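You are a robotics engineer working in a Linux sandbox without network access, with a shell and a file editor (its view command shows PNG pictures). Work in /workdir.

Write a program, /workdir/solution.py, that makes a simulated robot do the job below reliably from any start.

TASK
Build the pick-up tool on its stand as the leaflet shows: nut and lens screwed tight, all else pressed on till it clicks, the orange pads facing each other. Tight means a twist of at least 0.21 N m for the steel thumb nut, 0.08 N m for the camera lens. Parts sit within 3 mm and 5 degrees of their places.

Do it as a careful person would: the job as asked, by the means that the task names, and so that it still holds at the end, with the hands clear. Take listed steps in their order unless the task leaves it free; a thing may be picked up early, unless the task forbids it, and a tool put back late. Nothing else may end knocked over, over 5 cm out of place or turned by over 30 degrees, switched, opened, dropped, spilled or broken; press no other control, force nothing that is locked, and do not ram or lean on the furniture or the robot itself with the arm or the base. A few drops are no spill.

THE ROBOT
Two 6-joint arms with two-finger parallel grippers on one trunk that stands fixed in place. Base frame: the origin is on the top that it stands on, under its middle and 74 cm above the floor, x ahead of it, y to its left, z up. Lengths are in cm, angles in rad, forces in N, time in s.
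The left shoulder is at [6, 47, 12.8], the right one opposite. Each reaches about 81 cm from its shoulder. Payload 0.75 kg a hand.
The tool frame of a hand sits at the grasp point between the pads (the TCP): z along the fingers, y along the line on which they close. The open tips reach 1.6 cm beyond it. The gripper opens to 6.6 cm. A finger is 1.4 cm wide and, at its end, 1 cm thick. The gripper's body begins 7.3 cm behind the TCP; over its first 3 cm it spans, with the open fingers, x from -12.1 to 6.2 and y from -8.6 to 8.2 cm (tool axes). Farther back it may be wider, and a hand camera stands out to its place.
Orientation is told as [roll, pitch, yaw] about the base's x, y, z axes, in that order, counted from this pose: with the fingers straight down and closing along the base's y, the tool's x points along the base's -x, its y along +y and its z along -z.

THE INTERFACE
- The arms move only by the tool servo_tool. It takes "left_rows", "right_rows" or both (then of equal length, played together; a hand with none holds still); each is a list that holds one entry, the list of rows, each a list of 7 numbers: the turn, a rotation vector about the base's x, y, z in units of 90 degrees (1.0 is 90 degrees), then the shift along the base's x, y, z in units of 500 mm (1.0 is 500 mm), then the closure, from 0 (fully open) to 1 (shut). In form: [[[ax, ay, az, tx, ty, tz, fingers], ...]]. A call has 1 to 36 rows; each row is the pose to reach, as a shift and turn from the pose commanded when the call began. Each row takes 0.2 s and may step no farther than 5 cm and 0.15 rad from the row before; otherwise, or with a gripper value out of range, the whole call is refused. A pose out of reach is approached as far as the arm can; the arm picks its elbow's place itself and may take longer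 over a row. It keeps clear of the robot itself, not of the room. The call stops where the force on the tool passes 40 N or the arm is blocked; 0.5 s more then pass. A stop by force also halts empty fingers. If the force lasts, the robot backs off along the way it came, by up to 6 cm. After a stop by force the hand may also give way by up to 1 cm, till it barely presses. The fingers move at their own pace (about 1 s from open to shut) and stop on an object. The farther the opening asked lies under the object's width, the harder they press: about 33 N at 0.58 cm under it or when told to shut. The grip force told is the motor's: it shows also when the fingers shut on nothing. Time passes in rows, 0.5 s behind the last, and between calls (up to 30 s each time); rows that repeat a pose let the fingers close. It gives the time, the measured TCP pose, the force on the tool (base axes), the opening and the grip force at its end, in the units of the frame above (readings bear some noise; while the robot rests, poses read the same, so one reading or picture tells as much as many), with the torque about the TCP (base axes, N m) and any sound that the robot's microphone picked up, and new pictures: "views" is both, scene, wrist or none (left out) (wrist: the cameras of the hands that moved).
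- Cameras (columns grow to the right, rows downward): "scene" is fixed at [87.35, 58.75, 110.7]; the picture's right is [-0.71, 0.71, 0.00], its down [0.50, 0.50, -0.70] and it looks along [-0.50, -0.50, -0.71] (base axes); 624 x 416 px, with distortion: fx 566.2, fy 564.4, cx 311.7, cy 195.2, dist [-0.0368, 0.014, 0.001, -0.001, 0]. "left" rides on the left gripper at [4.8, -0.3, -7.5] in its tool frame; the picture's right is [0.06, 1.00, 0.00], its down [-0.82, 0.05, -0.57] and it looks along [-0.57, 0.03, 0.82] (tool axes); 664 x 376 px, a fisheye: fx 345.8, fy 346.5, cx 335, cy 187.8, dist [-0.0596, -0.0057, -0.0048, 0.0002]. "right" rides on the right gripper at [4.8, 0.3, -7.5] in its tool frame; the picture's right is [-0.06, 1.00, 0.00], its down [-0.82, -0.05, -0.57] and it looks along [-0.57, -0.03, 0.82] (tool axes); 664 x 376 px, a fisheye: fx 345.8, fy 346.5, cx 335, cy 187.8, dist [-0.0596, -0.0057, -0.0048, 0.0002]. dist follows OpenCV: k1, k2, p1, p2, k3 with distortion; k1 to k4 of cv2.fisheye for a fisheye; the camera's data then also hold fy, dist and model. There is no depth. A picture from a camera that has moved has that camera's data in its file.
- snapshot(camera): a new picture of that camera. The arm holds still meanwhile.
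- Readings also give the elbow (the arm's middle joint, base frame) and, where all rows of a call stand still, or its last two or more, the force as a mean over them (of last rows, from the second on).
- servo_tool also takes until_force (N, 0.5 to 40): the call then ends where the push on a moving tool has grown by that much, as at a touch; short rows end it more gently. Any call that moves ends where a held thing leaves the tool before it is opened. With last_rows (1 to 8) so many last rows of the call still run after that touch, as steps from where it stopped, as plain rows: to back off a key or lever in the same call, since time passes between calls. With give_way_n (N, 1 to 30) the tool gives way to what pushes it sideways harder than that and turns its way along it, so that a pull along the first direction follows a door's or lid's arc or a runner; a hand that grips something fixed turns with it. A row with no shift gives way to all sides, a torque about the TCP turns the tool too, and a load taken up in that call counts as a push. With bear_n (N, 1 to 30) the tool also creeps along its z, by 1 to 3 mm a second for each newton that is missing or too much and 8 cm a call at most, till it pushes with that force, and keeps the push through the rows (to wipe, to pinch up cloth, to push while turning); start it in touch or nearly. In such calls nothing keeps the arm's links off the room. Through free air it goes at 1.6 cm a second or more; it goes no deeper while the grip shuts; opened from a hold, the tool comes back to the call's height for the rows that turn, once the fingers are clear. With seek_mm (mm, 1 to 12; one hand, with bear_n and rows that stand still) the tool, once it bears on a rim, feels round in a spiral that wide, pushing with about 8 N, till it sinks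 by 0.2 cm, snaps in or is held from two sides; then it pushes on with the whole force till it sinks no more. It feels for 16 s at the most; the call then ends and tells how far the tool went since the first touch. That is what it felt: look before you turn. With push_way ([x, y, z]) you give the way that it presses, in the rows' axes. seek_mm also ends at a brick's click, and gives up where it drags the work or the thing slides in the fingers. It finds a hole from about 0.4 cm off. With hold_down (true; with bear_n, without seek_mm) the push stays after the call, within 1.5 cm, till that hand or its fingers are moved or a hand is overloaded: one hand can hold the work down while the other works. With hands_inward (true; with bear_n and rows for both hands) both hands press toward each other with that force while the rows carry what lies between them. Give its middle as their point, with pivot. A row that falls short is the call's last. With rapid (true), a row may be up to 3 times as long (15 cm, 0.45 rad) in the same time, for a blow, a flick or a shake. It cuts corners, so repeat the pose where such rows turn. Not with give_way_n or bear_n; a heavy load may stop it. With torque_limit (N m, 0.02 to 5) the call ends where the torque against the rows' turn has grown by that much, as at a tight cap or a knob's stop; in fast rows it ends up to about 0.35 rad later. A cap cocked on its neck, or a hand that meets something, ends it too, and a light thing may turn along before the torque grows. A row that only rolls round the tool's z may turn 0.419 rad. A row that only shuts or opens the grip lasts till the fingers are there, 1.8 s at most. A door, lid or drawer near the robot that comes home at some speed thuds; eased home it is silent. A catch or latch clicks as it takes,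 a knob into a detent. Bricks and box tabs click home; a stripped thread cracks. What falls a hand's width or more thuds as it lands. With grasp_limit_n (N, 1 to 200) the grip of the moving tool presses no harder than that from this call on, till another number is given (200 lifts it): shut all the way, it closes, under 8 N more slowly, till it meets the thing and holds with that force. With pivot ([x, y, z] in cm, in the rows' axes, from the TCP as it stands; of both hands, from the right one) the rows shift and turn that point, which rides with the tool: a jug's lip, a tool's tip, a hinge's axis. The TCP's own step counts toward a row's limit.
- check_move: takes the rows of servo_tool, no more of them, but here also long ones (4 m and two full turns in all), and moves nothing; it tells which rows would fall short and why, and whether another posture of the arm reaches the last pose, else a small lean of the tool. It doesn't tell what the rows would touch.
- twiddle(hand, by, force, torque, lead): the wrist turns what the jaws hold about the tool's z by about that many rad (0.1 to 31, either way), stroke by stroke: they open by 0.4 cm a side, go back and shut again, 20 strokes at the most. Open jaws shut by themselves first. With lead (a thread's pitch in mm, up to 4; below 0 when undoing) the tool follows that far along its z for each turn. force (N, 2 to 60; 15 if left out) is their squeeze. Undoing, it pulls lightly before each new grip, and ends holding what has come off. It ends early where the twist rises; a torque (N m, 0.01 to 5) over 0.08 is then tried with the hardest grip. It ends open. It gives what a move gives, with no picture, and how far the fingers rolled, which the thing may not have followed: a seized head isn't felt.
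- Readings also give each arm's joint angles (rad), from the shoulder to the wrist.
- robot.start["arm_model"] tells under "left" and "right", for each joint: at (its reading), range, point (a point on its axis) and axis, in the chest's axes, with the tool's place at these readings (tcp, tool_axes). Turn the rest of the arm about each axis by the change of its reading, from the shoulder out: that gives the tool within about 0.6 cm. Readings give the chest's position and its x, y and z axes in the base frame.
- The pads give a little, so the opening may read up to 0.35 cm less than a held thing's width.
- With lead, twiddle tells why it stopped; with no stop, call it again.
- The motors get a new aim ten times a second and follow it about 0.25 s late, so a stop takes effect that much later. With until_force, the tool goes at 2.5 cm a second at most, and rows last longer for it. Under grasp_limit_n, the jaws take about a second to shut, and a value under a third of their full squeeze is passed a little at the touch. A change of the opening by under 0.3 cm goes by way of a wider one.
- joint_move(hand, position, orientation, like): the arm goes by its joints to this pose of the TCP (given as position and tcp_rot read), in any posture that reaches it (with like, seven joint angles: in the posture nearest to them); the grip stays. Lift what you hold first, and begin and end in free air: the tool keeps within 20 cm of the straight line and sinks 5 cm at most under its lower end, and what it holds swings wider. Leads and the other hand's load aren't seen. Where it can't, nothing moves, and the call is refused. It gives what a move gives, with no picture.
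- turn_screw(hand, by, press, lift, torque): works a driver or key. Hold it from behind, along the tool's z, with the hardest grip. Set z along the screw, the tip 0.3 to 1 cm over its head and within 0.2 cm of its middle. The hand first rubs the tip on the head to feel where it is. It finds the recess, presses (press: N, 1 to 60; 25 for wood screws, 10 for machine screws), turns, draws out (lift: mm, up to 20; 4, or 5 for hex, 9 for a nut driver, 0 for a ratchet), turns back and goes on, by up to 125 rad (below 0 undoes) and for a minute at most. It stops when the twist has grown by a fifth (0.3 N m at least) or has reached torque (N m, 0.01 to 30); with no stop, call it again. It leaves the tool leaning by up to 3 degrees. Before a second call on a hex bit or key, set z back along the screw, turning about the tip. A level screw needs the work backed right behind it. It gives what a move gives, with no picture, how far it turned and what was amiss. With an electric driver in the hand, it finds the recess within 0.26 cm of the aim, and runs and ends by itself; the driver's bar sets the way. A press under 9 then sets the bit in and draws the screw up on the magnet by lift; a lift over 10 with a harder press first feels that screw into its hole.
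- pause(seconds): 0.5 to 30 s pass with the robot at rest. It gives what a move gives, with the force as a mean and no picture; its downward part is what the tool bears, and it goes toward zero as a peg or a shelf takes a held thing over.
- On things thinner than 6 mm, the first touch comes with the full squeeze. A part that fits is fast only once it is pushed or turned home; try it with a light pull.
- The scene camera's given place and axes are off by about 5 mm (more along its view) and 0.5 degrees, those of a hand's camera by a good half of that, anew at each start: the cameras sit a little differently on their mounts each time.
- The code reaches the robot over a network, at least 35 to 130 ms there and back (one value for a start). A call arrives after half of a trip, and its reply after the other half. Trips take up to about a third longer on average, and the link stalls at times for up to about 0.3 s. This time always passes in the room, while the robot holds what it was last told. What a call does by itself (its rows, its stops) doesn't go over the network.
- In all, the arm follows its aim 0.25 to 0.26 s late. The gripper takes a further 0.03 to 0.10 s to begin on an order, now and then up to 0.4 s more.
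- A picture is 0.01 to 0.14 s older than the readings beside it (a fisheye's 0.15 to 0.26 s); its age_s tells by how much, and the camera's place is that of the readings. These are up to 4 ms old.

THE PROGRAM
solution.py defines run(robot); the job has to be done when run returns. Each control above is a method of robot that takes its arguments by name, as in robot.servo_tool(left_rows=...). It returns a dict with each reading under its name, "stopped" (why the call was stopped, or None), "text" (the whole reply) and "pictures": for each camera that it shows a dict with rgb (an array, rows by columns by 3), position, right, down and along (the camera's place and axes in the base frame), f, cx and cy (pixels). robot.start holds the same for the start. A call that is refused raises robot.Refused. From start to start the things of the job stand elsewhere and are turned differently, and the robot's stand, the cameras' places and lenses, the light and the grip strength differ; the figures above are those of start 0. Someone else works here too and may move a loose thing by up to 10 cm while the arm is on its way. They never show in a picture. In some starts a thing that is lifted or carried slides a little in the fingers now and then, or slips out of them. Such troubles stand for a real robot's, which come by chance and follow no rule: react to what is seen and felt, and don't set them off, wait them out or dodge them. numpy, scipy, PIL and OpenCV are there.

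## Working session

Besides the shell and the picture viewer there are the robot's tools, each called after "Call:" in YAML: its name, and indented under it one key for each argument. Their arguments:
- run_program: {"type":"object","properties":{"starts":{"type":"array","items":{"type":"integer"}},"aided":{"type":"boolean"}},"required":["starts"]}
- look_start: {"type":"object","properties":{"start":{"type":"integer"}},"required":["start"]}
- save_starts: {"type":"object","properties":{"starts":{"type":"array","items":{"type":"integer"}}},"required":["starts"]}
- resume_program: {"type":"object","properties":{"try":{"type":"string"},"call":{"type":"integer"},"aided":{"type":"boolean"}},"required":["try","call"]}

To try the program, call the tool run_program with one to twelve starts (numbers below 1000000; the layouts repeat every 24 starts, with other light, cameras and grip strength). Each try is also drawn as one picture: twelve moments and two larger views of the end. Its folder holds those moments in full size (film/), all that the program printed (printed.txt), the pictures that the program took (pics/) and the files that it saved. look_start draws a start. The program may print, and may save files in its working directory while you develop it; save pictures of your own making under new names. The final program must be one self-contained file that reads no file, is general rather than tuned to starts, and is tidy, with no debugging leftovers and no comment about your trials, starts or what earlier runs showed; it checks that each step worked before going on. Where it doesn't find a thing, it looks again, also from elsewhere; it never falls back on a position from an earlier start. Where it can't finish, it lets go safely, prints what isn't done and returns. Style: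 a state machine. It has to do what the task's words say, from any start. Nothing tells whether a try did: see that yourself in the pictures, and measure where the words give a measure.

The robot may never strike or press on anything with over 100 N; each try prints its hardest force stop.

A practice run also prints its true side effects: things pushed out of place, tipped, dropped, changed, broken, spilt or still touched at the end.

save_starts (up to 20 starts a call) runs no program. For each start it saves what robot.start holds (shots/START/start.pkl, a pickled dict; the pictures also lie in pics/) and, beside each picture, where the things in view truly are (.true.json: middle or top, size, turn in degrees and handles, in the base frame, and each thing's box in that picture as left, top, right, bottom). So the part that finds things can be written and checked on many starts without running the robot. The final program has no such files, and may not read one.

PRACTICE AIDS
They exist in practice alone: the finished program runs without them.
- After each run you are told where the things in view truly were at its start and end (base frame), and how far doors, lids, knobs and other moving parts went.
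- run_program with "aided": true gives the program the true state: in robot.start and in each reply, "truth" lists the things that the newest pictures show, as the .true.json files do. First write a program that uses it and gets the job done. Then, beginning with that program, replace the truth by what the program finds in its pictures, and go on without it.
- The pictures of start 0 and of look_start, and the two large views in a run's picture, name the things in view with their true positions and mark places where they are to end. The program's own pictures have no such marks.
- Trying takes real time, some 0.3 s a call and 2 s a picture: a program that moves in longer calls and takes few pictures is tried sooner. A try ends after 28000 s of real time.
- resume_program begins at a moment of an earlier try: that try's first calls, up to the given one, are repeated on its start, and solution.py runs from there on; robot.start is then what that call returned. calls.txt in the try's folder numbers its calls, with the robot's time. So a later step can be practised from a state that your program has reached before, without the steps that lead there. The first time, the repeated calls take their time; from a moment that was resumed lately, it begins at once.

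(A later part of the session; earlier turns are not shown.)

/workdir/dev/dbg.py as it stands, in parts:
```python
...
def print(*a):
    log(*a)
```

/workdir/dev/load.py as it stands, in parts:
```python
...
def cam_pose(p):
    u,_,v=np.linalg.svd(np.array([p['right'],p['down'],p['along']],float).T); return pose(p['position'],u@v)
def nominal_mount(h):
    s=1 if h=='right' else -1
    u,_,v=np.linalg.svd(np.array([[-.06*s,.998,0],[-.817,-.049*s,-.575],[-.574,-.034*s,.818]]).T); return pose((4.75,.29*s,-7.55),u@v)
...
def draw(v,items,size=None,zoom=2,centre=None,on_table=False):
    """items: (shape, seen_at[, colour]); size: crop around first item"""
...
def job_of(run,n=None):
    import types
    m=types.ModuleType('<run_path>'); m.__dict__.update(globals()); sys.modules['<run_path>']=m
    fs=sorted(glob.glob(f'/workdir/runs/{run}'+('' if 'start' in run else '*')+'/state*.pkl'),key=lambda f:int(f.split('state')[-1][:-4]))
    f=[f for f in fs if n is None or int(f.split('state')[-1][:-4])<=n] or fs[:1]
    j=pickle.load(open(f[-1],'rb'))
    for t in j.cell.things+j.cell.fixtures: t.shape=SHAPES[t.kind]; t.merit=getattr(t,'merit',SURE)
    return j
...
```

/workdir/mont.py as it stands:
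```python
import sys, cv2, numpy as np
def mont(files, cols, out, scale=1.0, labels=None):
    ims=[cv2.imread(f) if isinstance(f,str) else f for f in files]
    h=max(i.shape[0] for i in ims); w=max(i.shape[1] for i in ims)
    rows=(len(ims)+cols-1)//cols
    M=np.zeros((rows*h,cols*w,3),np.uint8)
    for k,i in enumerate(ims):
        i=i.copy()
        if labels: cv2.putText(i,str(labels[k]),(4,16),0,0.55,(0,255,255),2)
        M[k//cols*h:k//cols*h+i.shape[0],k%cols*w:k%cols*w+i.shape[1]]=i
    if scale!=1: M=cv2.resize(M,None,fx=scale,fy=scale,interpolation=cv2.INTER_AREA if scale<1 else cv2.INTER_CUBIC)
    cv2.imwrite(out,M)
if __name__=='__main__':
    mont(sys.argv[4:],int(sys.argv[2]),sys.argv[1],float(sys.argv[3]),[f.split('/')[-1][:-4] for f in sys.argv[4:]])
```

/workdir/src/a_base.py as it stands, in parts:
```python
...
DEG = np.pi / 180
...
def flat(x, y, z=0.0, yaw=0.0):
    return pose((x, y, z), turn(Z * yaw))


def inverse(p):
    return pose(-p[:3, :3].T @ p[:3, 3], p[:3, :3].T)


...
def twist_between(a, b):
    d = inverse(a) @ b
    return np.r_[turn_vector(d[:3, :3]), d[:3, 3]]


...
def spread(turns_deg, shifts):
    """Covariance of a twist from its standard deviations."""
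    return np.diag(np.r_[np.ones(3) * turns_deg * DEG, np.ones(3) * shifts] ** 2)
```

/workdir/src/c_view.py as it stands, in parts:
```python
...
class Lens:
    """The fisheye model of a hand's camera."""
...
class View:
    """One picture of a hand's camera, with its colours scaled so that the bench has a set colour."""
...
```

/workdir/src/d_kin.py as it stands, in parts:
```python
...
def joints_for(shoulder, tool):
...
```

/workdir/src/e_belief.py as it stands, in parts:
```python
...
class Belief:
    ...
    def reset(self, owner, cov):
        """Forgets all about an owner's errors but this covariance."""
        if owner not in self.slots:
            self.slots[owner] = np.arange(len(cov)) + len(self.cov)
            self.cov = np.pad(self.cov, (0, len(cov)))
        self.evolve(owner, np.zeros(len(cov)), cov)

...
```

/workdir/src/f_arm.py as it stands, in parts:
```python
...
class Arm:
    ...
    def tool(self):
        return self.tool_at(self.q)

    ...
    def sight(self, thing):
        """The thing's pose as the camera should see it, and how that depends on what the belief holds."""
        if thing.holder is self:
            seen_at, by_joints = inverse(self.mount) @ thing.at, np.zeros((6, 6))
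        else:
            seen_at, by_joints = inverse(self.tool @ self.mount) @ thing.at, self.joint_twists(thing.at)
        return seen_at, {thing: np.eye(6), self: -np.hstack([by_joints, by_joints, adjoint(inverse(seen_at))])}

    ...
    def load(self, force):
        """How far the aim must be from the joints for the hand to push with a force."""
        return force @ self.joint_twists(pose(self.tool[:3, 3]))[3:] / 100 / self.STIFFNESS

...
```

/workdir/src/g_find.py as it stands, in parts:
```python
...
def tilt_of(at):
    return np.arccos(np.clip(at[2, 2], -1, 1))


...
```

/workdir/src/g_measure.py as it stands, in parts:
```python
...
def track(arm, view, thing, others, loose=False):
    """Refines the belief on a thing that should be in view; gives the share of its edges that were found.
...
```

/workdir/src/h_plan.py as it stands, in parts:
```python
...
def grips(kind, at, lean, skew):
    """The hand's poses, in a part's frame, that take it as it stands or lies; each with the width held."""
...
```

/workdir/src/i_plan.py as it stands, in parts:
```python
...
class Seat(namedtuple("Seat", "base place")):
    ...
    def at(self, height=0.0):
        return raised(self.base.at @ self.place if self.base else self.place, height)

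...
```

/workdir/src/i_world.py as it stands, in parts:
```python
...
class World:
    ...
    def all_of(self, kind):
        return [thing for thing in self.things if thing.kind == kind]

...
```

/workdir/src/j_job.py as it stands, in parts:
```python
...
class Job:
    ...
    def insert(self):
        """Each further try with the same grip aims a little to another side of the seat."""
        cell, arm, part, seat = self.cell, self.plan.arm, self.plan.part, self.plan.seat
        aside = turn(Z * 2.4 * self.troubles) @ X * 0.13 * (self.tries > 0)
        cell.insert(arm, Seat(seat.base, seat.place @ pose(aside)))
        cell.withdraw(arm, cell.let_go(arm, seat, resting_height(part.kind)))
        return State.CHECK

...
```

View /workdir/v/m.png

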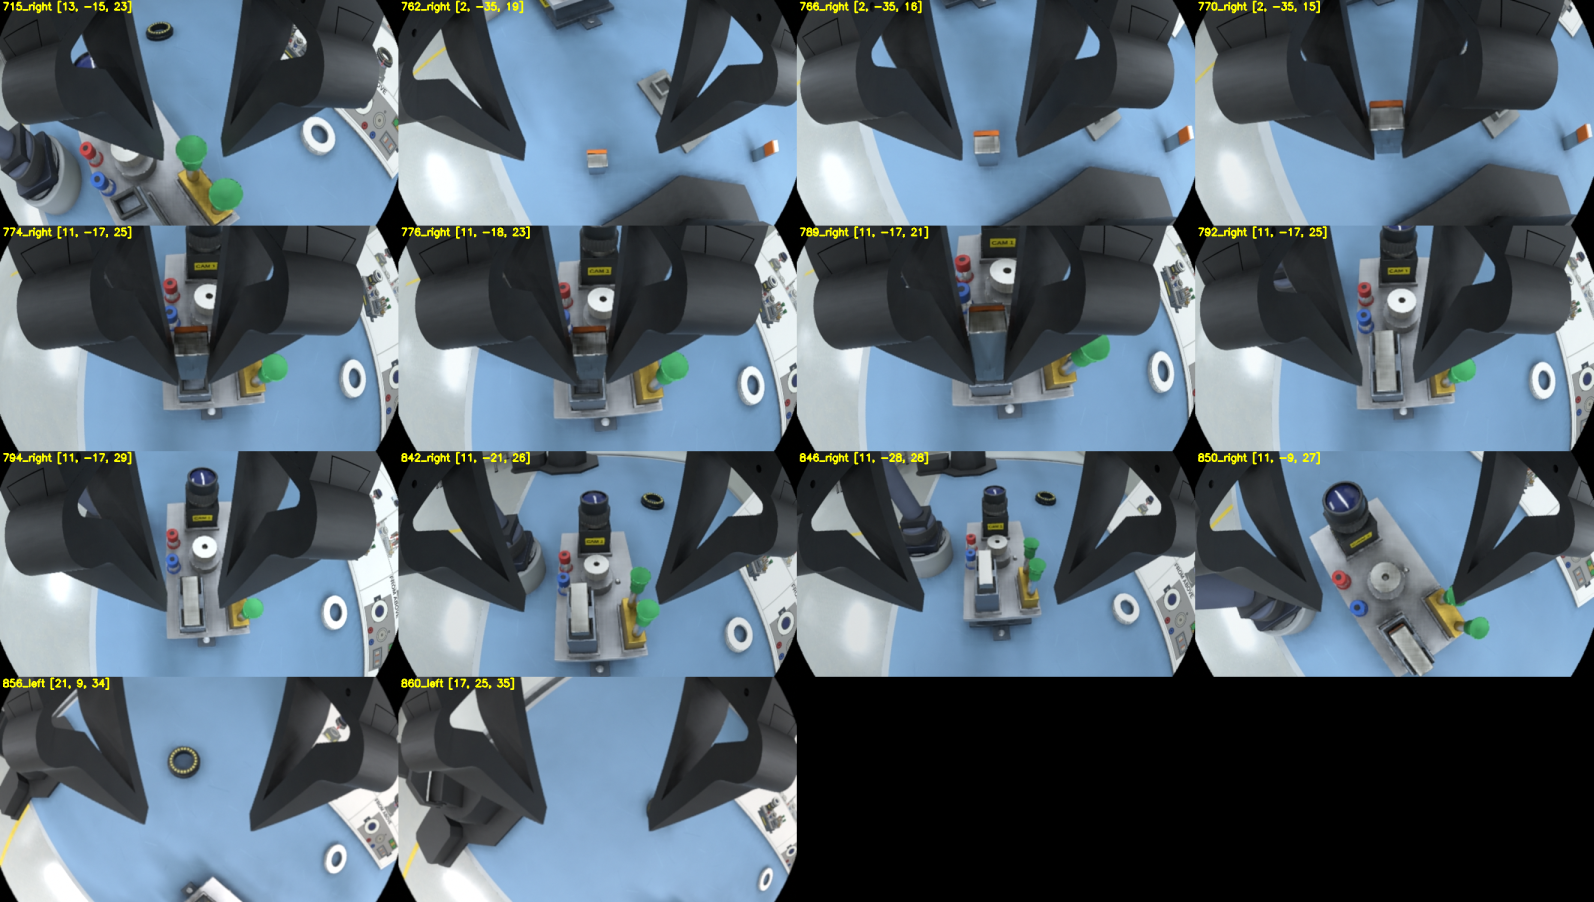

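```bash
cd /workdir; python3 - <<'EOF'
import cv2,sys,numpy as np
sys.path.insert(0,'/workdir'); from mont import mont
ims=[]
for n in (774,776,789,792):
    im=cv2.imread(f'runs/052_start244/pics/{n}_right.png')[::-1,::-1]
    im=np.clip(255*(im[110:340,250:400]/255.)**0.7,0,255).astype(np.uint8)
    ims.append(cv2.resize(im,None,fx=2.7,fy=2.7,interpolation=cv2.INTER_CUBIC))
mont(ims,4,'v/m2.png',1,[774,776,789,792])
EOF
sed -n '770,795p' runs/052_start244/calls.txt | tr '\n' ';'; cat runs/052_start244/pics/{774,776,789}_right.json | cut -c1-900; cat src/g_measure.py
```

```text
770 1041.1 s check_move;771 1041.2 s check_move;772 1041.2 s check_move;773 1041.3 s check_move;774 1041.5 s check_move;775 1041.6 s check_move;776 1041.7 s check_move;777 1041.7 s check_move;778 1041.8 s check_move;779 1041.9 s check_move;780 1043.1 s check_move;781 1043.1 s check_move;782 1043.3 s check_move;783 1043.4 s check_move;784 1043.4 s check_move;785 1043.5 s check_move;786 1043.6 s check_move;787 1048.5 s servo_tool;788 1049.3 s servo_tool;789 1050.4 s check_move;790 1050.4 s check_move;791 1052.2 s servo_tool;792 1053.0 s servo_tool;793 1056.2 s check_move;794 1056.3 s check_move;795 1059.1 s servo_tool;{"position": [10.89, -17.12, 24.53], "right": [-0.9958, 0.07, 0.0588], "down": [0.087, 0.9233, 0.3742], "along": [-0.0281, 0.3777, -0.9255], "f": 345.8, "cx": 335.0, "cy": 187.8, "fy": 346.5, "dist": [-0.0596, -0.0057, -0.0048, 0.0002], "model": "fisheye", "age_s": 0.237}{"position": [10.76, -17.97, 23.14], "right": [-0.9963, 0.0808, 0.0304], "down": [0.0857, 0.8847, 0.4582], "along": [0.0102, 0.4591, -0.8884], "f": 345.8, "cx": 335.0, "cy": 187.8, "fy": 346.5, "dist": [-0.0596, -0.0057, -0.0048, 0.0002], "model": "fisheye", "age_s": 0.229}{"position": [10.7, -17.43, 21.07], "right":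 [-0.9957, 0.0811, 0.0451], "down": [0.0922, 0.9185, 0.3843], "along": [-0.0102, 0.3868, -0.9221], "f": 345.8, "cx": 335.0, "cy": 187.8, "fy": 346.5, "dist": [-0.0596, -0.0057, -0.0048, 0.0002], "model": "fisheye", "age_s": 0.225}
# ----------------------------------------------------------------------------------------
# Measuring with a hand's camera
# ----------------------------------------------------------------------------------------


def model_doubt(shape, seen_at):
    """What a fit may be off by however many edge points agree."""
    middle = pose((shape.low + shape.high) / 2)
    ray = inverse(seen_at @ middle)[:3, 3]
    distance, ray = np.linalg.norm(ray), unit(ray)
    pixel = distance / 346
    share = (0.3 * pixel + 0.008) / (shape.high - shape.low).max()
    shifts = np.eye(3) * (0.25 * pixel + 0.005) ** 2 + np.outer(ray, ray) * (distance * share) ** 2
    return adjoint(middle) @ block_diag(np.eye(3) * (1.5 * share) ** 2, shifts) @ adjoint(middle).T


def in_view(view, shape, seen_at):
    """The share of a shape's bounding box that the picture shows."""
    grid = np.stack(np.meshgrid(*np.linspace(shape.low, shape.high, 4).T), -1).reshape(-1, 3)
    return sample(view.clear, view.lens.project(apply(seen_at, grid)), cv2.INTER_NEAREST).mean()


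def hiders_of(arm, thing, others):
    return [(other.shape, arm.sight(other)[0]) for other in others if other is not thing]


def try_fit(arm, view, thing, others=(), extra_doubt=0, change=None):
    guess, jacobians = arm.sight(thing)
    doubt = arm.belief.doubt(jacobians) + model_doubt(thing.shape, guess) + extra_doubt
    by_twist = pixel_jacobian(arm.lens, guess, np.array([(thing.shape.low + thing.shape.high) / 2]))[0]
    reach = 3 * np.sqrt(np.linalg.eigvalsh(by_twist @ doubt @ by_twist.T)[-1]) * (change is None or thing.kind == "plate")
    start = None if change is None else inverse(arm.mount) @ change @ thing.at
    return Fit(view, thing.shape, guess, doubt, min(reach, 45) * (reach > 4), hiders_of(arm, thing, others),
               thing.holder is None and thing.base is None, start, (arm.tool @ arm.mount @ guess)[2, :3])


def take_in(arm, thing, fit):
    guess, jacobians = arm.sight(thing)
    soften = np.linalg.inv(np.eye(6) + fit.information @ model_doubt(thing.shape, guess))
    pull = fit.information @ twist_between(guess, fit.seen_at) + fit.pull
    arm.belief.learn(jacobians, soften @ fit.information, soften @ pull)


FINGER_EDGES = np.array([[(0.91, 0, 1.5), (-0.09, 0, 1.5)], [(-0.09, 0, 1.5), (-0.86, 0, -3.0)],
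                         [(1.75, 1.08, -2.0), (0.91, 0.06, 1.5)]])


def sight_fingers(arm, view):
    """Finds how the camera sits on the hand from the outline of the open fingers; true if it matched."""
    ends = np.vstack([FINGER_EDGES + (0, arm.opening / 2, 0), (FINGER_EDGES + (0, arm.opening / 2, 0))[:, ::-1] * (1, -1, 1)])
    share = np.linspace(0.12, 0.88, 14)[:, None, None]
    points = (ends[:, 0] + share * (ends[:, 1] - ends[:, 0])).reshape(-1, 3)
    along = np.tile(ends[:, 1] - ends[:, 0], (len(share), 1))
    dark = cv2.GaussianBlur(np.minimum(view.image.mean(2), 105), (0, 0), 0.6)
    seen_at = guess = inverse(arm.mount)
    jacobians = {arm: np.hstack([np.zeros((6, 12)), -adjoint(arm.mount)])}
    prior = np.linalg.inv(4 * arm.belief.doubt(jacobians))
    for reach in (24, 16, 10, 6, 4, 2, 2):
        pixels = arm.lens.project(apply(seen_at, points))
        normals = unit(arm.lens.project(apply(seen_at, points + 0.01 * along)) - pixels)[:, ::-1] * (1, -1)
        offsets = np.arange(-reach, reach + 0.1, 0.25)
        at = pixels[:, None] + normals[:, None] * offsets[:, None]
        step = sample(dark, at - 0.7 * normals[:, None]) - sample(dark, at + 0.7 * normals[:, None])
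        miss, sharp = offsets[step.argmax(1)], step.max(1) > 7
        jacobian = np.einsum("nk,nkj->nj", normals, pixel_jacobian(arm.lens, seen_at, points))
        scaled = jacobian.T * sharp / (1 + (miss / (0.4 * reach)) ** 2)
        information = scaled @ jacobian
        seen_at = moved(seen_at, np.linalg.solve(information + prior, scaled @ miss + prior @ twist_between(seen_at, guess)))
    if np.mean(sharp & (np.abs(miss) < 0.8)) < 0.8:
        return False
    information = np.linalg.solve(np.eye(6) + information @ spread(0.6, 0.04), information)
    arm.belief.learn(jacobians, information, information @ twist_between(guess, seen_at))
    return True


GOOD_FIT, HELD_FIT = 0.45, 0.33


def resting_doubt(at, tilt, yaw, shift, height):
    """The covariance of a thing's pose from its standard deviations about and along the base's axes."""
    carry = adjoint(pose((0, 0, 0), at[:3, :3].T))
    return carry @ spread([tilt, tilt, yaw], [shift, shift, height]) @ carry.T


GRASPED = spread([0.7, 1, 1], [0.06, 0.04, 0.06])


def looseness(thing):
    """How far a thing may have slid or been knocked askew in the jaws, or been nudged where it stands."""
    if thing.holder is None:
        return resting_doubt(thing.at, *((4, 2, 0.15, 0.25) if thing.base else (0.3, 4, 0.3, 0.03)))
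    if not thing.knocked:
        return resting_doubt(thing.holder.tool @ thing.at, 1, 1, 0.04, 0.4)
    carry = adjoint(inverse(thing.at))
    return carry @ spread([1, 7, 2], [0.35, 0.04, 0.35]) @ carry.T


def slips(thing, found):
    """The ways in which a held part may have moved in the jaws; of the plate, only if it is not found where it was."""
    if not thing.knocked:
        return [pose(-slide * thing.holder.tool[2, :3]) for slide in spaced(0.4, 1.6, 0.4)]
    if thing.kind == "plate":
        ways = () if found else product((-0.6, 0, 0.6, 1.2), range(-24, 25, 12), range(-24, 25, 8))
    else:
        ways = product(spaced(-1.6, 1.2, 0.4), (0, -8, 8), [0])
    return [pose(Z * slide, turn((0, pitch * DEG, spin * DEG))) for slide, pitch, spin in ways]


def track(arm, view, thing, others, loose=False):
    """Refines the belief on a thing that should be in view; gives the share of its edges that were found.

    A held part that is not found where it may have slid to is taken to have been knocked.
    """
    good, margin = (HELD_FIT, 0.02 if thing.knocked else 0.08) if thing.holder else (GOOD_FIT, 0.04)
    view = view.between_jaws() if thing.holder and thing.kind != "plate" else view
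    fit = try_fit(arm, view, thing, others)

    def worth(other):
        """A fit counts for less if it shows fewer edges than the plain one, or is turned far."""
        turned = np.linalg.norm(twist_between(fit.guess, other.seen_at)[:3])
        return other.support * min(1, (other.count + 1) / (fit.count + 1)) - 0.25 * turned * (thing.kind != "plate")

    if loose or thing.holder:
        doubt = looseness(thing)
        wide = try_fit(arm, view, thing, others, doubt)
        changes = slips(thing, max(fit.support, wide.support) > good + 0.05) if thing.holder else []
        doubt = doubt * (3 if changes and thing.knocked else 1)
        wide = max([wide] + [try_fit(arm, view, thing, others, doubt, change) for change in changes], key=worth)
        if thing.holder and not thing.knocked and max(fit.support, wide.support) < GOOD_FIT:
            thing.knocked = True
            return track(arm, view, thing, others)
        if worth(wide) > worth(fit) + margin and wide.support > good + 0.02:
            arm.belief.evolve(thing, np.ones(6), doubt)
            fit = wide
    if fit.support > good and fit.count > 8:
        take_in(arm, thing, fit)
    return fit.support
```

View /workdir/v/m2.png

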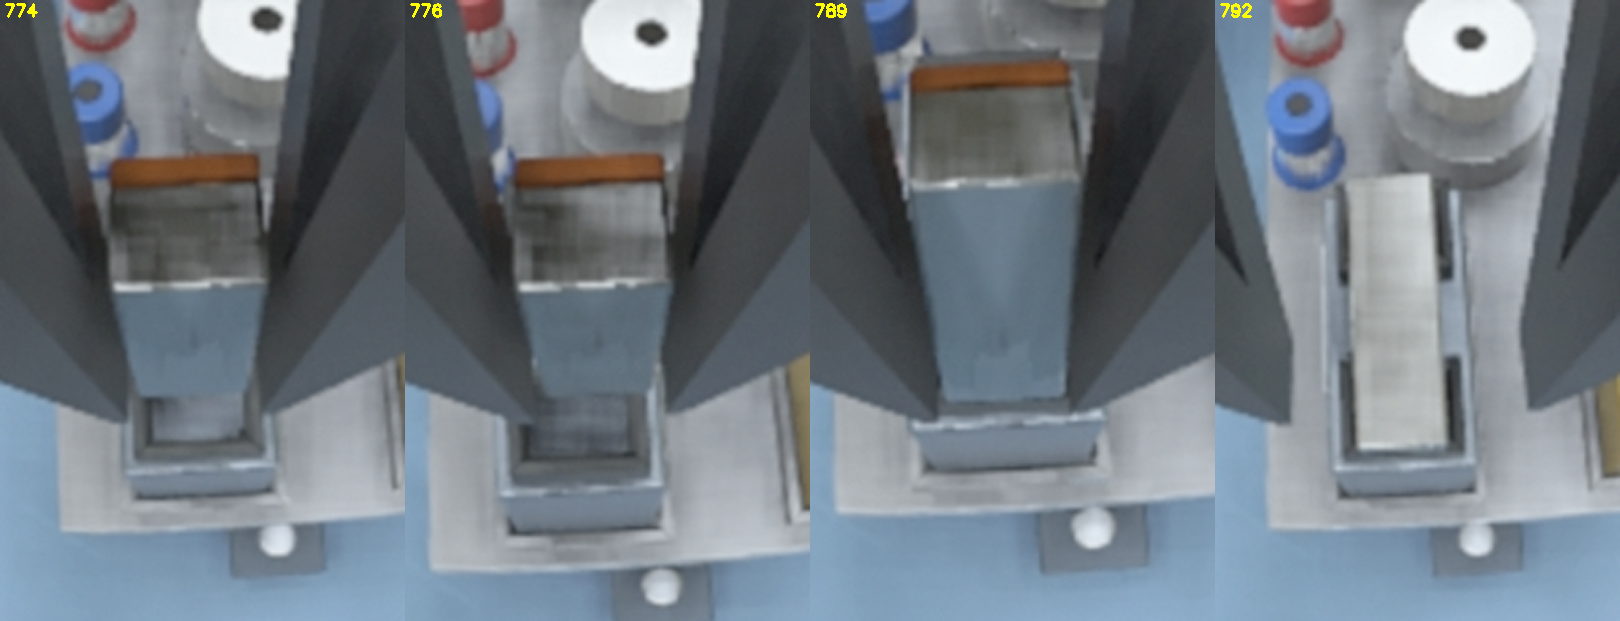

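```bash
cd /workdir; for f in runs/049_start*/log.txt runs/05[01]_start*/log.txt; do awk -v f=$f '/== state.* finger /{on=1; split(f,a,"/"); printf "\n%s %s %s %s:", a[2], $1, $(NF-4), $(NF-1); next} /== state/{on=0} on&&/sink/{printf " [%s %s]", $4, $5=="SNAP"?"SNAP":""} on&&/Trouble/{printf " T(%s %s %s)", $(NF-2),$(NF-1),$NF} on&&/CHECK/{printf " CHECK:%s", $5} on&&/MOVE/{printf " MOVE"}' $f; done | grep -v '^$' | awk '{k=$0; sub(/^[^:]*:/,"",k); if (k==" [True SNAP] CHECK:SEARCH") n++; else print} END {print n, "plain"}' | cut -c1-220
```

```text
049_start157 [785 l 62/-0>-90/0: [True ] T(not go in.) [True SNAP] CHECK:SEARCH
049_start168 [78 -14. up1.0: [False ]
049_start168 [154 15.98 up1.0: [True ]
049_start183 [70 -12.03 up1.0: [False ]
049_start188 [765 r -19/0>90/0: T(the right hand.)
050_start173 [72 -4.03 up1.0: [True ]
050_start195 [718 -6.07 up1.0: [False ]
050_start195 [809 [26.03 up1.0: [True ]
050_start200 [923 [26.01 up1.0: [False ]
050_start201 [721 -1.97 up1.0: [True ]
050_start209 [657 r 28/0>90/0: [True ] T(not go in.) [True SNAP] CHECK:SEARCH
050_start210 [699 r 31/-0>91/0: T(to the finger.)
050_start210 [803 r 123/13>91/12: [True ] T(not go in.) [True SNAP] CHECK:SEARCH
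050_start211 [104 -7.97 up1.0: T(no way there.)
050_start211 [167 [23.95 up1.0: [True ]
050_start211 [1226 r 114/0>90/0: [True ] T(not go in.) [True SNAP] CHECK:SEARCH
051_start216 [78 -14.06 up1.0: [True ]
051_start216 [758 l 169/1>90/0: T(to the finger.)
051_start217 [669 r 68/-0>89/0: [True ] T(not go in.) [True ] T(not go in.) T(in the hand.) [True ]
051_start231 [70 -11.94 up1.0: [True ]
051_start235 [249 -8.04 up1.0: [True ]
051_start236 [703 r -99/0>90/0: [True ] T(not go in.) [False ] T(not go in.) T(in the hand.) [True ]
64 plain
```

```bash
cd /workdir; cat > dev/z5.py <<'EOF'
exec(open('/workdir/dev/load.py').read())
j=job_of('051_start220',644); c=j.cell; arm=c.arms[1]
def pic(n):
    d=json.load(open(f'/workdir/runs/052_start244/pics/{n}_right.json')); d['rgb']=np.ascontiguousarray(cv2.imread(f'/workdir/runs/052_start244/pics/{n}_right.png')[...,::-1]); return d
arm.lens=Lens(pic(774)); arm.mount=nominal_mount('right')
part=c.all_of('finger')[0]
grip=[g for g,w in grips('finger',flat(0,0),12*DEG,0)][0]
part.at=inverse(grip); part.holder=arm; arm.held=part; part.base=None; part.knocked=False; arm.opening=1.36
c.belief.reset(part,spread(3,.3))
ims=[]
for n in (770,774,776,789):
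    p=pic(n); arm.offsets*=0; arm.wobble*=0; arm.q=joints_for(arm.shoulder,cam_pose(p)@inverse(nominal_mount('right')))
    v=View(p,arm.lens,arm.mount,arm.opening); v.rgb=p['rgb']; was=part.at
    if n==789: part.knocked=True
    s=track(arm,v,part,[])
    print(n,round(s,2),'foot',part.at[:3,3],'turn',twist_between(was,part.at)[:3]/DEG, 'tilt',tilt_of(arm.tool@part.at)/DEG)
    ims.append(draw(v,[(part.shape,arm.sight(part)[0],(0,255,0))],(400,600)))
mont(ims,4,'/workdir/v/m.png',1)
EOF
python3 dev/z5.py
```

```text
770 0.68 foot [-0.77  0.23  3.79] turn [-0.11  0.58  0.05] tilt 2.6078985849736784
774 0.67 foot [-0.75  0.24  3.74] turn [ 0.09 -0.09 -0.05] tilt 4.327490086379031
776 0.64 foot [-0.75  0.24  3.74] turn [ 0.02 -0.03  0.13] tilt 4.419543124747295
789 0.72 foot [-0.2   0.23  2.7 ] turn [-0.07 10.27 -0.43] tilt 11.49590628936842
```

```bash
cd /workdir; python3 - <<'EOF'
import glob,json,numpy as np
fs=sorted(glob.glob('runs/052_start244/pics/*.json'),key=lambda f:int(f.split('/')[-1].split('_')[0]))
out=[]
for f in fs:
    n=int(f.split('/')[-1].split('_')[0])
    if n>840:
        d=json.load(open(f)); p=np.array(d['position']); a=np.array(d['along'])
        out.append(f"{n}{f.split('_')[-1][0]}({p[0]:.0f},{p[1]:.0f},{p[2]:.0f})")
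print(' '.join(out))
EOF
grep -h "inserted" runs/049_start*/log.txt runs/05[01]_start*/log.txt -B1 | awk '/sink|press/{snap=($5=="SNAP")} /inserted/&&!snap{print}' | sed 's/.*None \[//; s/\].*grip//' | awk '{t=sqrt($4*$4+$5*$5); if (t>3) printf "%s | %.1f\n",$0,t}' | sort -t'|' -k2 -n | tail -20
```

```text
842r(11,-21,26) 846r(11,-28,28) 850r(11,-9,27) 856l(21,9,34) 860l(17,25,35) 864l(21,34,35) 868l(19,20,35) 872l(43,9,21) 879l(37,18,17) 885r(20,-20,34) 889r(44,-11,20) 893r(20,-35,35) 897r(45,-34,20) 901r(39,-42,17) 905r(17,-25,35) 910r(21,-9,35) 914r(45,-33,21) 918r(35,-26,17) 924l(43,9,20) 928l(37,18,18) 935r(46,-13,19) 941l(41,7,20) 945l(36,16,18) 949l(23,6,33) 953l(43,9,21) 957l(37,18,18) 961l(18,22,33) 966l(23,32,33) 970l(21,15,33) 976r(23,-15,32) 980r(23,-31,33) 984r(18,-21,33) 988r(23,-6,33) 995l(42,9,20) 999l(37,18,18) 1005r(45,-34,20) 1009r(39,-42,18) 1069r(30,-33,9) 1074r(44,-33,30) 1078r(46,-33,21) 1083r(35,-26,17) 1089l(21,9,34) 1093l(17,25,35) 1097l(20,35,35) 1101l(19,20,35) 1105l(43,9,21) 1109l(37,18,18) 1115r(20,-19,34) 1119r(20,-35,35) 1123r(45,-34,20) 1128r(39,-42,17) 1132r(17,-24,35) 1136r(22,-9,35) 1140r(45,-33,21) 1144r(35,-26,17) 1150l(43,9,20) 1154l(38,18,18) 1158l(41,7,21) 1163l(36,16,17) 1167l(22,6,33) 1171l(42,9,21) 1175l(37,18,18) 1179l(18,22,33) 1183l(23,32,33) 1187l(22,15,33) 1193r(23,-15,32) 1197r(23,-32,33) 1202r(18,-21,33) 1206r(23,-6,33) 1212l(42,9,20) 1216l(38,18,18) 1650l(39,8,15) 1653l(41,9,13) 1662l(40,9,30) 1667l(21,9,35) 1671l(17,25,35) 1675l(20,35,35) 1679l(19,20,35) 1685r(20,-20,33) 1689r(20,-35,35) 1694r(17,-24,35) 1698r(22,-9,35) 1702r(45,-33,21) 1706r(35,-27,17) 1712l(-4,39,28) 1716l(22,5,32) 1720l(18,22,33) 1724l(23,32,33) 1728l(21,15,32) 1734r(23,-15,31) 1738r(23,-32,33) 1742r(18,-21,33) 1747r(23,-6,33) 1753l(44,8,19) 1757l(39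,16,18) 1879r(32,-49,13) 1882r(30,-48,10) 1886r(28,-46,10) 1890r(11,-22,20) 1892r(11,-23,18) 1909r(11,-23,16) 1915r(11,-22,21) 1917r(10,-22,18) 1929r(11,-22,17) 1935r(11,-23,18) 1937r(11,-23,15) 1947r(11,-23,15) 1953r(11,-22,17) 1958r(26,-45,10) 1965r(21,-42,30) 1969r(19,-41,20) 1973r(25,-51,17) 1993l(30,7,8) 1999l(45,10,30) 2003l(21,9,35) 2007l(17,25,35) 2011l(20,35,35) 2015l(19,20,35) 2021r(20,-20,34) 2025r(20,-35,35) 2029r(45,-34,20) 2034r(17,-24,35) 2038r(24,-43,23) 2042r(46,-34,20) 2046r(21,-8,35) 2050r(45,-33,21) 2055r(36,-26,17) 2059r(25,-43,24) 2063r(19,-33,19) 2067r(23,-42,23) 2071r(16,-32,19) 2077l(23,6,32) 2081l(18,22,33) 2085l(23,32,33) 2089l(22,15,32) 2095r(22,-15,32) 2099r(24,-43,22) 2103r(23,-31,33) 2107r(19,-21,33) 2111r(23,-6,33) 2115r(24,-42,23) 2120r(24,-54,19) 2124r(24,-46,20) 2128r(24,-57,18) 2134l(44,7,20) 2138l(39,16,18) 2144r(22,-40,23) 2148r(15,-44,21) 2152r(46,-34,20) 2158l(-4,17,20) 2162l(25,0,31) 2166l(21,17,31) 2170l(25,26,31) 2174l(22,12,31) 2180r(23,-12,30) 2184r(24,-26,31) 2188r(22,-17,31) 2192r(26,-1,31) 2197r(24,-42,23) 2201r(25,-31,18) 2208l(46,9,19) 2212l(46,20,18) 2238l(30,8,7) 2241l(34,7,5) 2248l(44,9,29) 2252l(21,9,35) 2256l(17,25,35) 2260l(21,35,35) 2264l(19,20,35) 2270r(20,-19,34) 2274r(20,-35,35) 2278r(46,-34,20) 2283r(17,-24,35) 2288r(22,-9,35) 2292r(45,-34,21) 2296r(35,-27,17) 2300r(25,-43,23) 2304r(19,-33,19) 2308r(23,-42,23) 2312r(16,-33,18) 2316r(-4,-40,28) 2322l(23,5,32) 2326l(18,22,33) 2330l(23,32,33) 2334l(22,15,32) 2340r(23,-15,32) 2344r(24,-43,23) 2348r(24,-31,32) 2352r(18,-21,33) 2356r(23,-6,33) 2361r(23,-42,23) 2365r(25,-54,19) 2369r(24,-46,20) 2373r(24,-57,17) 2377r(46,-34,20) 2381r(40,-43,18) 2400r(41,-34,16) 2403r(44,-34,12) 2409r(45,-33,29) 2414r(49,-34,22) 2418r(41,-20,23) 2424l(21,9,34) 2428l(17,25,35) 2432l(20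,35,34) 2436l(19,20,35) 2442r(19,-20,34) 2446r(20,-34,35) 2450r(17,-25,36) 2454r(21,-9,35) 2459r(22,-42,23) 2463r(17,-33,19) 2467r(25,-45,21) 2471r(25,-35,18) 2477l(23,5,32) 2481l(19,22,33) 2485l(23,31,33) 2489l(22,15,32) 2495r(22,-15,32) 2499r(24,-43,22) 2503r(24,-32,33) 2507r(19,-21,34) 2513r(22,-6,33) 2517r(24,-42,23) 2521r(17,-42,21) 2528r(29,-47,17) 2533r(24,-45,30) 2537r(25,-44,22) 2541r(22,-44,22) 2547l(21,9,34) 2552l(17,25,35) 2556l(21,35,35) 2560l(18,20,35) 2566r(19,-19,34) 2570r(20,-35,35) 2574r(17,-25,35) 2578r(25,-43,23) 2582r(21,-9,35) 2586r(23,-42,24) 2590r(16,-32,19) 2596l(23,5,32) 2600l(18,22,33) 2604l(23,32,33) 2608l(22,15,33) 2614r(22,-15,32) 2618r(24,-43,23) 2622r(23,-32,32) 2626r(18,-22,33) 2630r(22,-6,33) 2635r(25,-42,23) 2639r(17,-42,21) 2646r(22,-48,17) 2651r(25,-44,30) 2655r(24,-44,23) 2659r(22,-43,22) 2665l(21,9,34) 2669l(17,25,35) 2673l(21,35,35) 2677l(19,20,35) 2683r(19,-20,35) 2687r(20,-35,35) 2691r(17,-25,35) 2695r(25,-43,23) 2699r(21,-9,35) 2703r(-5,-41,29) 2707r(23,-42,22) 2711r(15,-45,21) 2717l(23,5,32) 2721l(18,22,33) 2725l(23,32,33) 2729l(22,15,32) 2735r(21,-14,32) 2739r(24,-43,22) 2744r(23,-31,32) 2748r(18,-22,33) 2752r(22,-6,33) 2756r(25,-42,24) 2760r(17,-42,21) 2767r(28,-40,17)
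```

```bash
cd /workdir; cat src/g_find.py
```

```text
# ----------------------------------------------------------------------------------------
# Finding things: painting the models and comparing them with a picture
# ----------------------------------------------------------------------------------------


def tint(rgb):
    """Colours as their difference from the bench's, with hue counting for more than brightness."""
    def parts(c):
        total = c.sum(-1, keepdims=True) + 30
        return np.concatenate([0.4 * np.log(total), c @ np.array([[3, -1.5], [0, 3], [-3, -1.5]], c.dtype) / total], -1)
    difference = (parts(rgb) - parts(TABLE_COLOUR)).astype(np.float32)
    return difference / np.sqrt(1 + (difference ** 2).sum(-1, keepdims=True) / 0.8)


FACE_TINTS = tint(FACE_COLOURS)
SURE = 1.1


def paint(shape, at, camera, rays):
    """How far off each of the camera's rays meets the shape, and the tint that it has there."""
    back = inverse(at) @ camera
    reach, piece, _, light = shape.shade(back[:3, 3], rays.reshape(-1, 3) @ back[:3, :3].T, at[2, :3])
    tints = blend(FACE_TINTS[shape.material[piece]], light)
    return reach.reshape(rays.shape[:-1]), tints.reshape(rays.shape)


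def symmetry(kind):
    """In how many turns about its axis a thing looks the same."""
    return len(HANDLING[kind].turns) if kind in HANDLING else 1 + (kind == "rest")


@cache
def resting_poses(kind):
    """The ways in which a thing can lie on the bench, turned every way that looks different; upright first."""
    shape, turns = SHAPES[kind], symmetry(kind)
    middle, sides = shape.middle, shape.high - shape.low
    lying = [np.eye(3)] + [turn(X * np.pi)] * (kind in HANDLING and kind not in ("plate", "finger", "vacuum block"))
    for k in (0, 1)[:1 + (turns <= 2)] if kind in HANDLING and sides[2] > sides[0] / 2 else ():
        points = np.vstack([np.c_[a[:, k], b[:, 2]] for a in (shape.lows, shape.highs) for b in (shape.lows, shape.highs)])
        hull = cv2.approxPolyDP(cv2.convexHull((points - middle[[k, 2]]).astype(np.float32)), 0.04, True)[:, 0]
        for a, b in zip(hull, np.roll(hull, 1, 0)):
            along = unit(b - a)
            down = np.zeros(3)
            down[[k, 2]] = unit(a - along * (a @ along))
            steady = min(-a @ along, b @ along) > 0.08 * (a @ down[[k, 2]])
            if steady and abs(down[2]) < 0.9 and (turns == 1 or down[k] > 0):
                lying.append(Rotation.align_vectors([-Z], [down])[0].as_matrix())
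    poses = []
    for rotation in lying:
        centre = rotation @ middle
        base = pose((-centre[0], -centre[1], -shape.lowest(rotation)), rotation)
        poses.append([flat(0, 0, 0, yaw) @ base for yaw in ROUND[:24 // turns if abs(rotation[2, 2]) > 0.9 else 24]])
    return poses


def tilt_of(at):
    return np.arccos(np.clip(at[2, 2], -1, 1))


def overlap(shape, at, other, there):
    """Whether two things would stand in each other's place."""
    return any(a.distance(apply(inverse(p) @ q, [b.middle]))[0] < 0.3 * b.girth
               for a, p, b, q in ((shape, at, other, there), (other, there, shape, at)))


class Scan:
    """A view, and what of it the things that are known account for."""

    SIDE = 20

    def __init__(self, view, camera, surroundings):
        self.view, self.camera, self.surroundings = view, camera, surroundings
        self.tints = tint(view.image)
        self.backdrop = np.zeros_like(self.tints)
        self.depth = np.full(view.clear.shape, np.inf)
        self.known, self.blurred = [], {}
        rays = view.lens.grid_rays @ camera[:3, :3].T
        self.off_bench = surroundings.inland_at(camera[:3, 3] + rays * camera[2, 3] / np.maximum(-rays[..., 2:], 1e-3)) < 1

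    def explain(self, shape, at):
        lens = self.view.lens
        points = apply(inverse(self.camera) @ at, shape.hull)
        pixels = lens.project(points[unit(points)[:, 2] > 0.3])
        if len(pixels):
            low, high = np.maximum(pixels.min(0) - 3, 0).astype(int), np.maximum(pixels.max(0) + 3, 0).astype(int)
            window = np.s_[low[1]:high[1], low[0]:high[0]]
            reach, tints = paint(shape, at, self.camera, lens.grid_rays[window])
            self.backdrop[window] = np.where((reach < self.depth[window])[..., None], tints, self.backdrop[window])
            self.depth[window] = np.minimum(self.depth[window], reach)
        self.known.append((shape, at))
        self.blurred = {}

    def behind(self, pitch):
        """The backdrop for a thing with samples so many pixels apart; off the bench, the picture without such things."""
        image = np.where(self.view.clear[..., None], np.minimum(self.view.image, 255), TABLE_COLOUR).astype(np.uint8)
        coarse = cv2.medianBlur(cv2.resize(image, None, fx=0.5 / pitch, fy=0.5 / pitch, interpolation=cv2.INTER_AREA), 23)
        own = cv2.resize(tint(coarse.astype(np.float32)), image.shape[1::-1])
        return np.where((self.off_bench & np.isinf(self.depth))[..., None], own, self.backdrop)

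    def layers(self, pitch, small):
        """The picture and the backdrop, as blurred as samples so many pixels apart need them."""
        level = round(2 * np.log2(max(pitch, 1)))
        if (level, small) not in self.blurred:
            clear, pitch = self.view.clear[..., None].astype(np.float32), 2 ** (level / 2)
            layers = ((self.tints, np.sqrt(0.49 * pitch ** 2 - 0.4)), (self.behind(pitch) if small else self.backdrop, np.hypot(0.7 * pitch, 0.6)))
            self.blurred[level, small] = [cv2.GaussianBlur(layer * clear, (0, 0), width) for layer, width in layers]
        return self.blurred[level, small]

    def blobs(self):
        """Pixels where something stands out from the backdrop on all sides, each with its rough radius."""
        energies = [np.clip(np.linalg.norm(np.subtract(*self.layers(*how)), axis=2) / 0.3 - 0.3, 0, 1) for how in ((1, False), (1.4, True))]
        layers = np.dstack([*energies, self.view.clear.astype(np.float32)])
        for level in range(1, 6):
            layers = cv2.pyrDown(layers)
            smooth = cv2.GaussianBlur(layers, (0, 0), 2.2, borderType=cv2.BORDER_CONSTANT)
            for kind, where in enumerate([1, self.off_bench[::2 ** level, ::2 ** level]][:1 + (level < 3)]):
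                energy = (smooth[..., kind] + 0.02) / (smooth[..., 2] + 0.05)
                xx, xy, yy = (cv2.Sobel(energy, -1, 2 - k, k) / 4 for k in range(3))
                response = (-(xx + yy) / 2 - np.hypot((xx - yy) / 2, xy)) * (smooth[..., 2] > 0.5) * where
                for row, column in np.argwhere((response >= cv2.dilate(response, np.ones((5, 5)))) & (response > 0.015)):
                    yield np.array([column, row]) * 2.0 ** level, 3.3 * 2 ** level

    def place(self, pixel, height):
        """Where a thing stands whose middle, so high above its foot, is seen at a pixel."""
        eye, ray = self.camera[:3, 3], self.camera[:3, :3] @ self.view.lens.rays(pixel)
        spot = eye + ray * (height - eye[2]) / min(ray[2], -1e-3)
        floor = max([0] + [40 - shape.cast(apply(inverse(at), (*spot[:2], 40)), -at[2:3, :3])[0][0] for shape, at in self.known
                           if shape.high[2] < 9])
        return np.r_[(eye + ray * (floor + height - eye[2]) / min(ray[2], -1e-3))[:2], floor]

    def match(self, shape, poses, reach=0):
        """Of some poses about one spot, slid over the picture: the best likeness (1 at most), its pose, the slide."""
        lens, back = self.view.lens, inverse(self.camera)
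        pixels = lens.project(np.vstack([apply(back @ at, shape.corners) for at in poses]))
        middle, size = (pixels.max(0) + pixels.min(0)) / 2, np.ptp(pixels, axis=0)
        pitch = max(np.sqrt(size.prod()) / self.SIDE, 0.7)
        counts = np.minimum(size / pitch / 2 + 4, 40).astype(int)
        wide = middle + pitch * np.dstack(np.meshgrid(*(np.arange(-n - reach, n + reach + 1) for n in counts)))
        grid = wide[reach:len(wide) - reach, reach:wide.shape[1] - reach]
        seen, backdrop = (sample(layer, wide) for layer in self.layers(pitch, shape.girth < 5))
        clear = sample(self.view.clear, wide, cv2.INTER_NEAREST).astype(np.float32)[..., None]
        rays, excess = lens.rays(grid), (seen - backdrop) * clear
        hidden = sample(np.minimum(self.depth, 1e3).astype(np.float32), grid, cv2.INTER_NEAREST)

        def dot(a, b):
            return np.einsum("ijk,ijk->ij", a, b)[..., None]

        picture = np.dstack([excess, backdrop * clear, dot(excess, backdrop), dot(backdrop, backdrop) * clear, dot(excess, excess), clear,
                             clear * np.clip(2 - dot(excess, excess) / 0.04, 0, 1)])
        picture = sliding_window_view(picture.transpose(2, 0, 1).copy(), grid.shape[:2], (1, 2)).reshape(11, -1, grid[..., 0].size)
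        best = (0.0, poses[0], np.zeros(2))
        for at in poses:
            depth, tints = paint(shape, at, self.camera, rays)
            solid = (depth < hidden + 0.5).astype(np.float32)
            cover = cv2.GaussianBlur(solid, (0, 0), 0.8).ravel()
            colour = cv2.GaussianBlur(tints * solid[..., None], (0, 0), 0.8).reshape(-1, 3).T
            around = cv2.dilate(solid, cv2.getStructuringElement(cv2.MORPH_ELLIPSE, (7, 7))).ravel()
            agreement = sum(picture[k] @ colour[k] for k in range(3)) - picture[6] @ cover
            expected = (picture[9] @ (colour ** 2).sum(0) + picture[7] @ cover ** 2
                        - 2 * sum(picture[3 + k] @ (colour[k] * cover) for k in range(3)))
            shown = picture[9] @ around / (around.sum() + 1e-6)
            border = around * (cover < 0.02)
            clean = picture[10] @ border / (picture[9] @ border + 0.05 * border.sum() + 1e-6)
            likeness = (2 * agreement / (expected + picture[8] @ around + 1e-3)
                        * np.clip(2.5 * shown - 0.9, 0, 1) * np.minimum(0.5 + 0.7 * clean, 1))
            k = likeness.argmax()
            if likeness[k] > best[0]:
                best = (likeness[k], at, (np.array(divmod(k, 2 * reach + 1)[::-1]) - reach) * pitch)
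        return best

    def settle(self, shape, poses, pixel, reach):
        """The best likeness, and its pose, of a thing that rests in one of these ways near a pixel."""
        spot = self.place(pixel, apply(poses[0], shape.middle)[2])
        likeness, at, slide = self.match(shape, [pose(spot) @ p for p in poses], reach)
        return likeness, pose(-spot) @ at, pixel + slide

    def candidates(self, kinds, upright=True):
        """Likeness, kind and pose for all that the blobs might be, the likeliest first."""
        found = []
        for pixel, radius in self.blobs():
            ray = self.camera[:3, :3] @ self.view.lens.rays(pixel)
            inland = self.surroundings.inland_at(self.place(pixel, 1.5))
            for kind in (kind for kind in kinds if ray[2] < -0.55 and inland > -SHAPES[kind].radius):
                shape = SHAPES[kind]
                size = shape.girth * self.view.lens.focal[0] * -ray[2] / max(self.camera[2, 3] - shape.middle[2], 3)
                for poses in resting_poses(kind)[:1 if upright else None] if 0.5 < size / radius < 1.7 else ():
                    likeness, at, centre = self.settle(shape, poses[::3], pixel, 5)
                    for step in (15 * DEG, 5 * DEG)[:1 + (len(poses) > 1)]:
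                        if likeness > 0.45:
                            turns = [flat(0, 0, 0, k * step) @ at for k in (0, -1, 1)[:len(poses)]]
                            likeness, at, centre = self.settle(shape, turns, centre, 2)
                    if likeness > 0.55:
                        found.append((likeness, kind, pose(self.place(centre, apply(at, shape.middle)[2])) @ at))
        return sorted(found, key=lambda entry: -entry[0])

    def weigh(self, shape, at, doubt):
        """How well a thing near this pose accounts for the picture's colours and edges, and its refined pose."""
        hiders = [(other, inverse(self.camera) @ there) for other, there in self.known
                  if np.linalg.norm((there - at)[:2, 3]) < other.radius + shape.radius + 6]
        best = (0.0, at)
        for search in (0, 12):
            fit = Fit(self.view, shape, inverse(self.camera) @ best[1], doubt, search, hiders, at[2, 3] < 2.5, up=at[2, :3])
            refined = self.camera @ fit.seen_at
            best = max(best, (self.match(shape, [refined])[0] + 0.5 * fit.support, refined), key=lambda entry: entry[0])
            if not 0.9 < best[0] < 1.2 or shape.girth < 2:
                break
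        return best

    def guesses(self, kinds, least, calibrated=True):
        """Merit, kind and pose for what the picture may show; before the arm is calibrated, of upright things only."""
        weighed = []
        for likeness, kind, at in self.candidates(kinds, not calibrated):
            shape = SHAPES[kind]
            if likeness > least - 0.38 and not any(merit > likeness + 0.4 and overlap(shape, at, SHAPES[other], there)
                                                   for merit, other, there in weighed):
                middle = pose(apply(at, shape.middle))
                for angle in {"finger": QUARTERS, "plate": HALVES, "stand": HALVES}.get(kind, [0]):
                    turned = middle @ flat(0, 0, 0, angle) @ inverse(middle) @ at
                    merit, refined = self.weigh(shape, turned, resting_doubt(turned, 1.5, 8, 0.5, 0.2 if calibrated else 0.6))
                    weighed.append((merit, kind, refined))
        return [guess for guess in weighed if guess[0] > least]

    def reweigh(self, guesses, yaw, shift):
        """Guesses made from another picture, with their merit and pose in this one."""
        weighed = [self.weigh(SHAPES[kind], at, resting_doubt(at, 1.5, yaw, shift, 0.15)) for _, kind, at in guesses]
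        return [(merit, kind, at) for (_, kind, _), (merit, at) in zip(guesses, weighed)]


def near(guess, spot):
    _, kind, at = guess
    return np.linalg.norm((apply(at, SHAPES[kind].middle) - spot)[:2]) < 2.5


def distinct(guesses, least):
    """The best guess for each place, the clearest first; a thing is less likely to be found upside down."""
    kept = []
    for merit, kind, at in sorted(guesses, key=lambda guess: 0.03 * (guess[2][2, 2] < -0.8) - guess[0]):
        if merit > least and not any(overlap(SHAPES[kind], at, SHAPES[other], there) for _, other, there in kept):
            kept.append((merit, kind, at))
    return kept
```

```bash
cd /workdir; cat > dev/cq.py <<'EOF'
# cq.py RUN n...: montage of a clean run's pictures
import sys,glob,json,cv2,numpy as np
sys.path.insert(0,'/workdir'); from mont import mont
run=sys.argv[1]; fs=[glob.glob(f'/workdir/runs/{run}/pics/{int(n):03d}_*.png')[0] for n in sys.argv[2:]]
mont([np.ascontiguousarray(cv2.imread(f)[::-1,::-1]) for f in fs],4,'/workdir/v/m.png',.6,sys.argv[2:])
EOF
python3 dev/cq.py 052_start244 872 897 1069 1650 1653 1879 1890 1909 1953 1958 1969 1993 2241 2403 2459 2528
```

```text
(no output)
```

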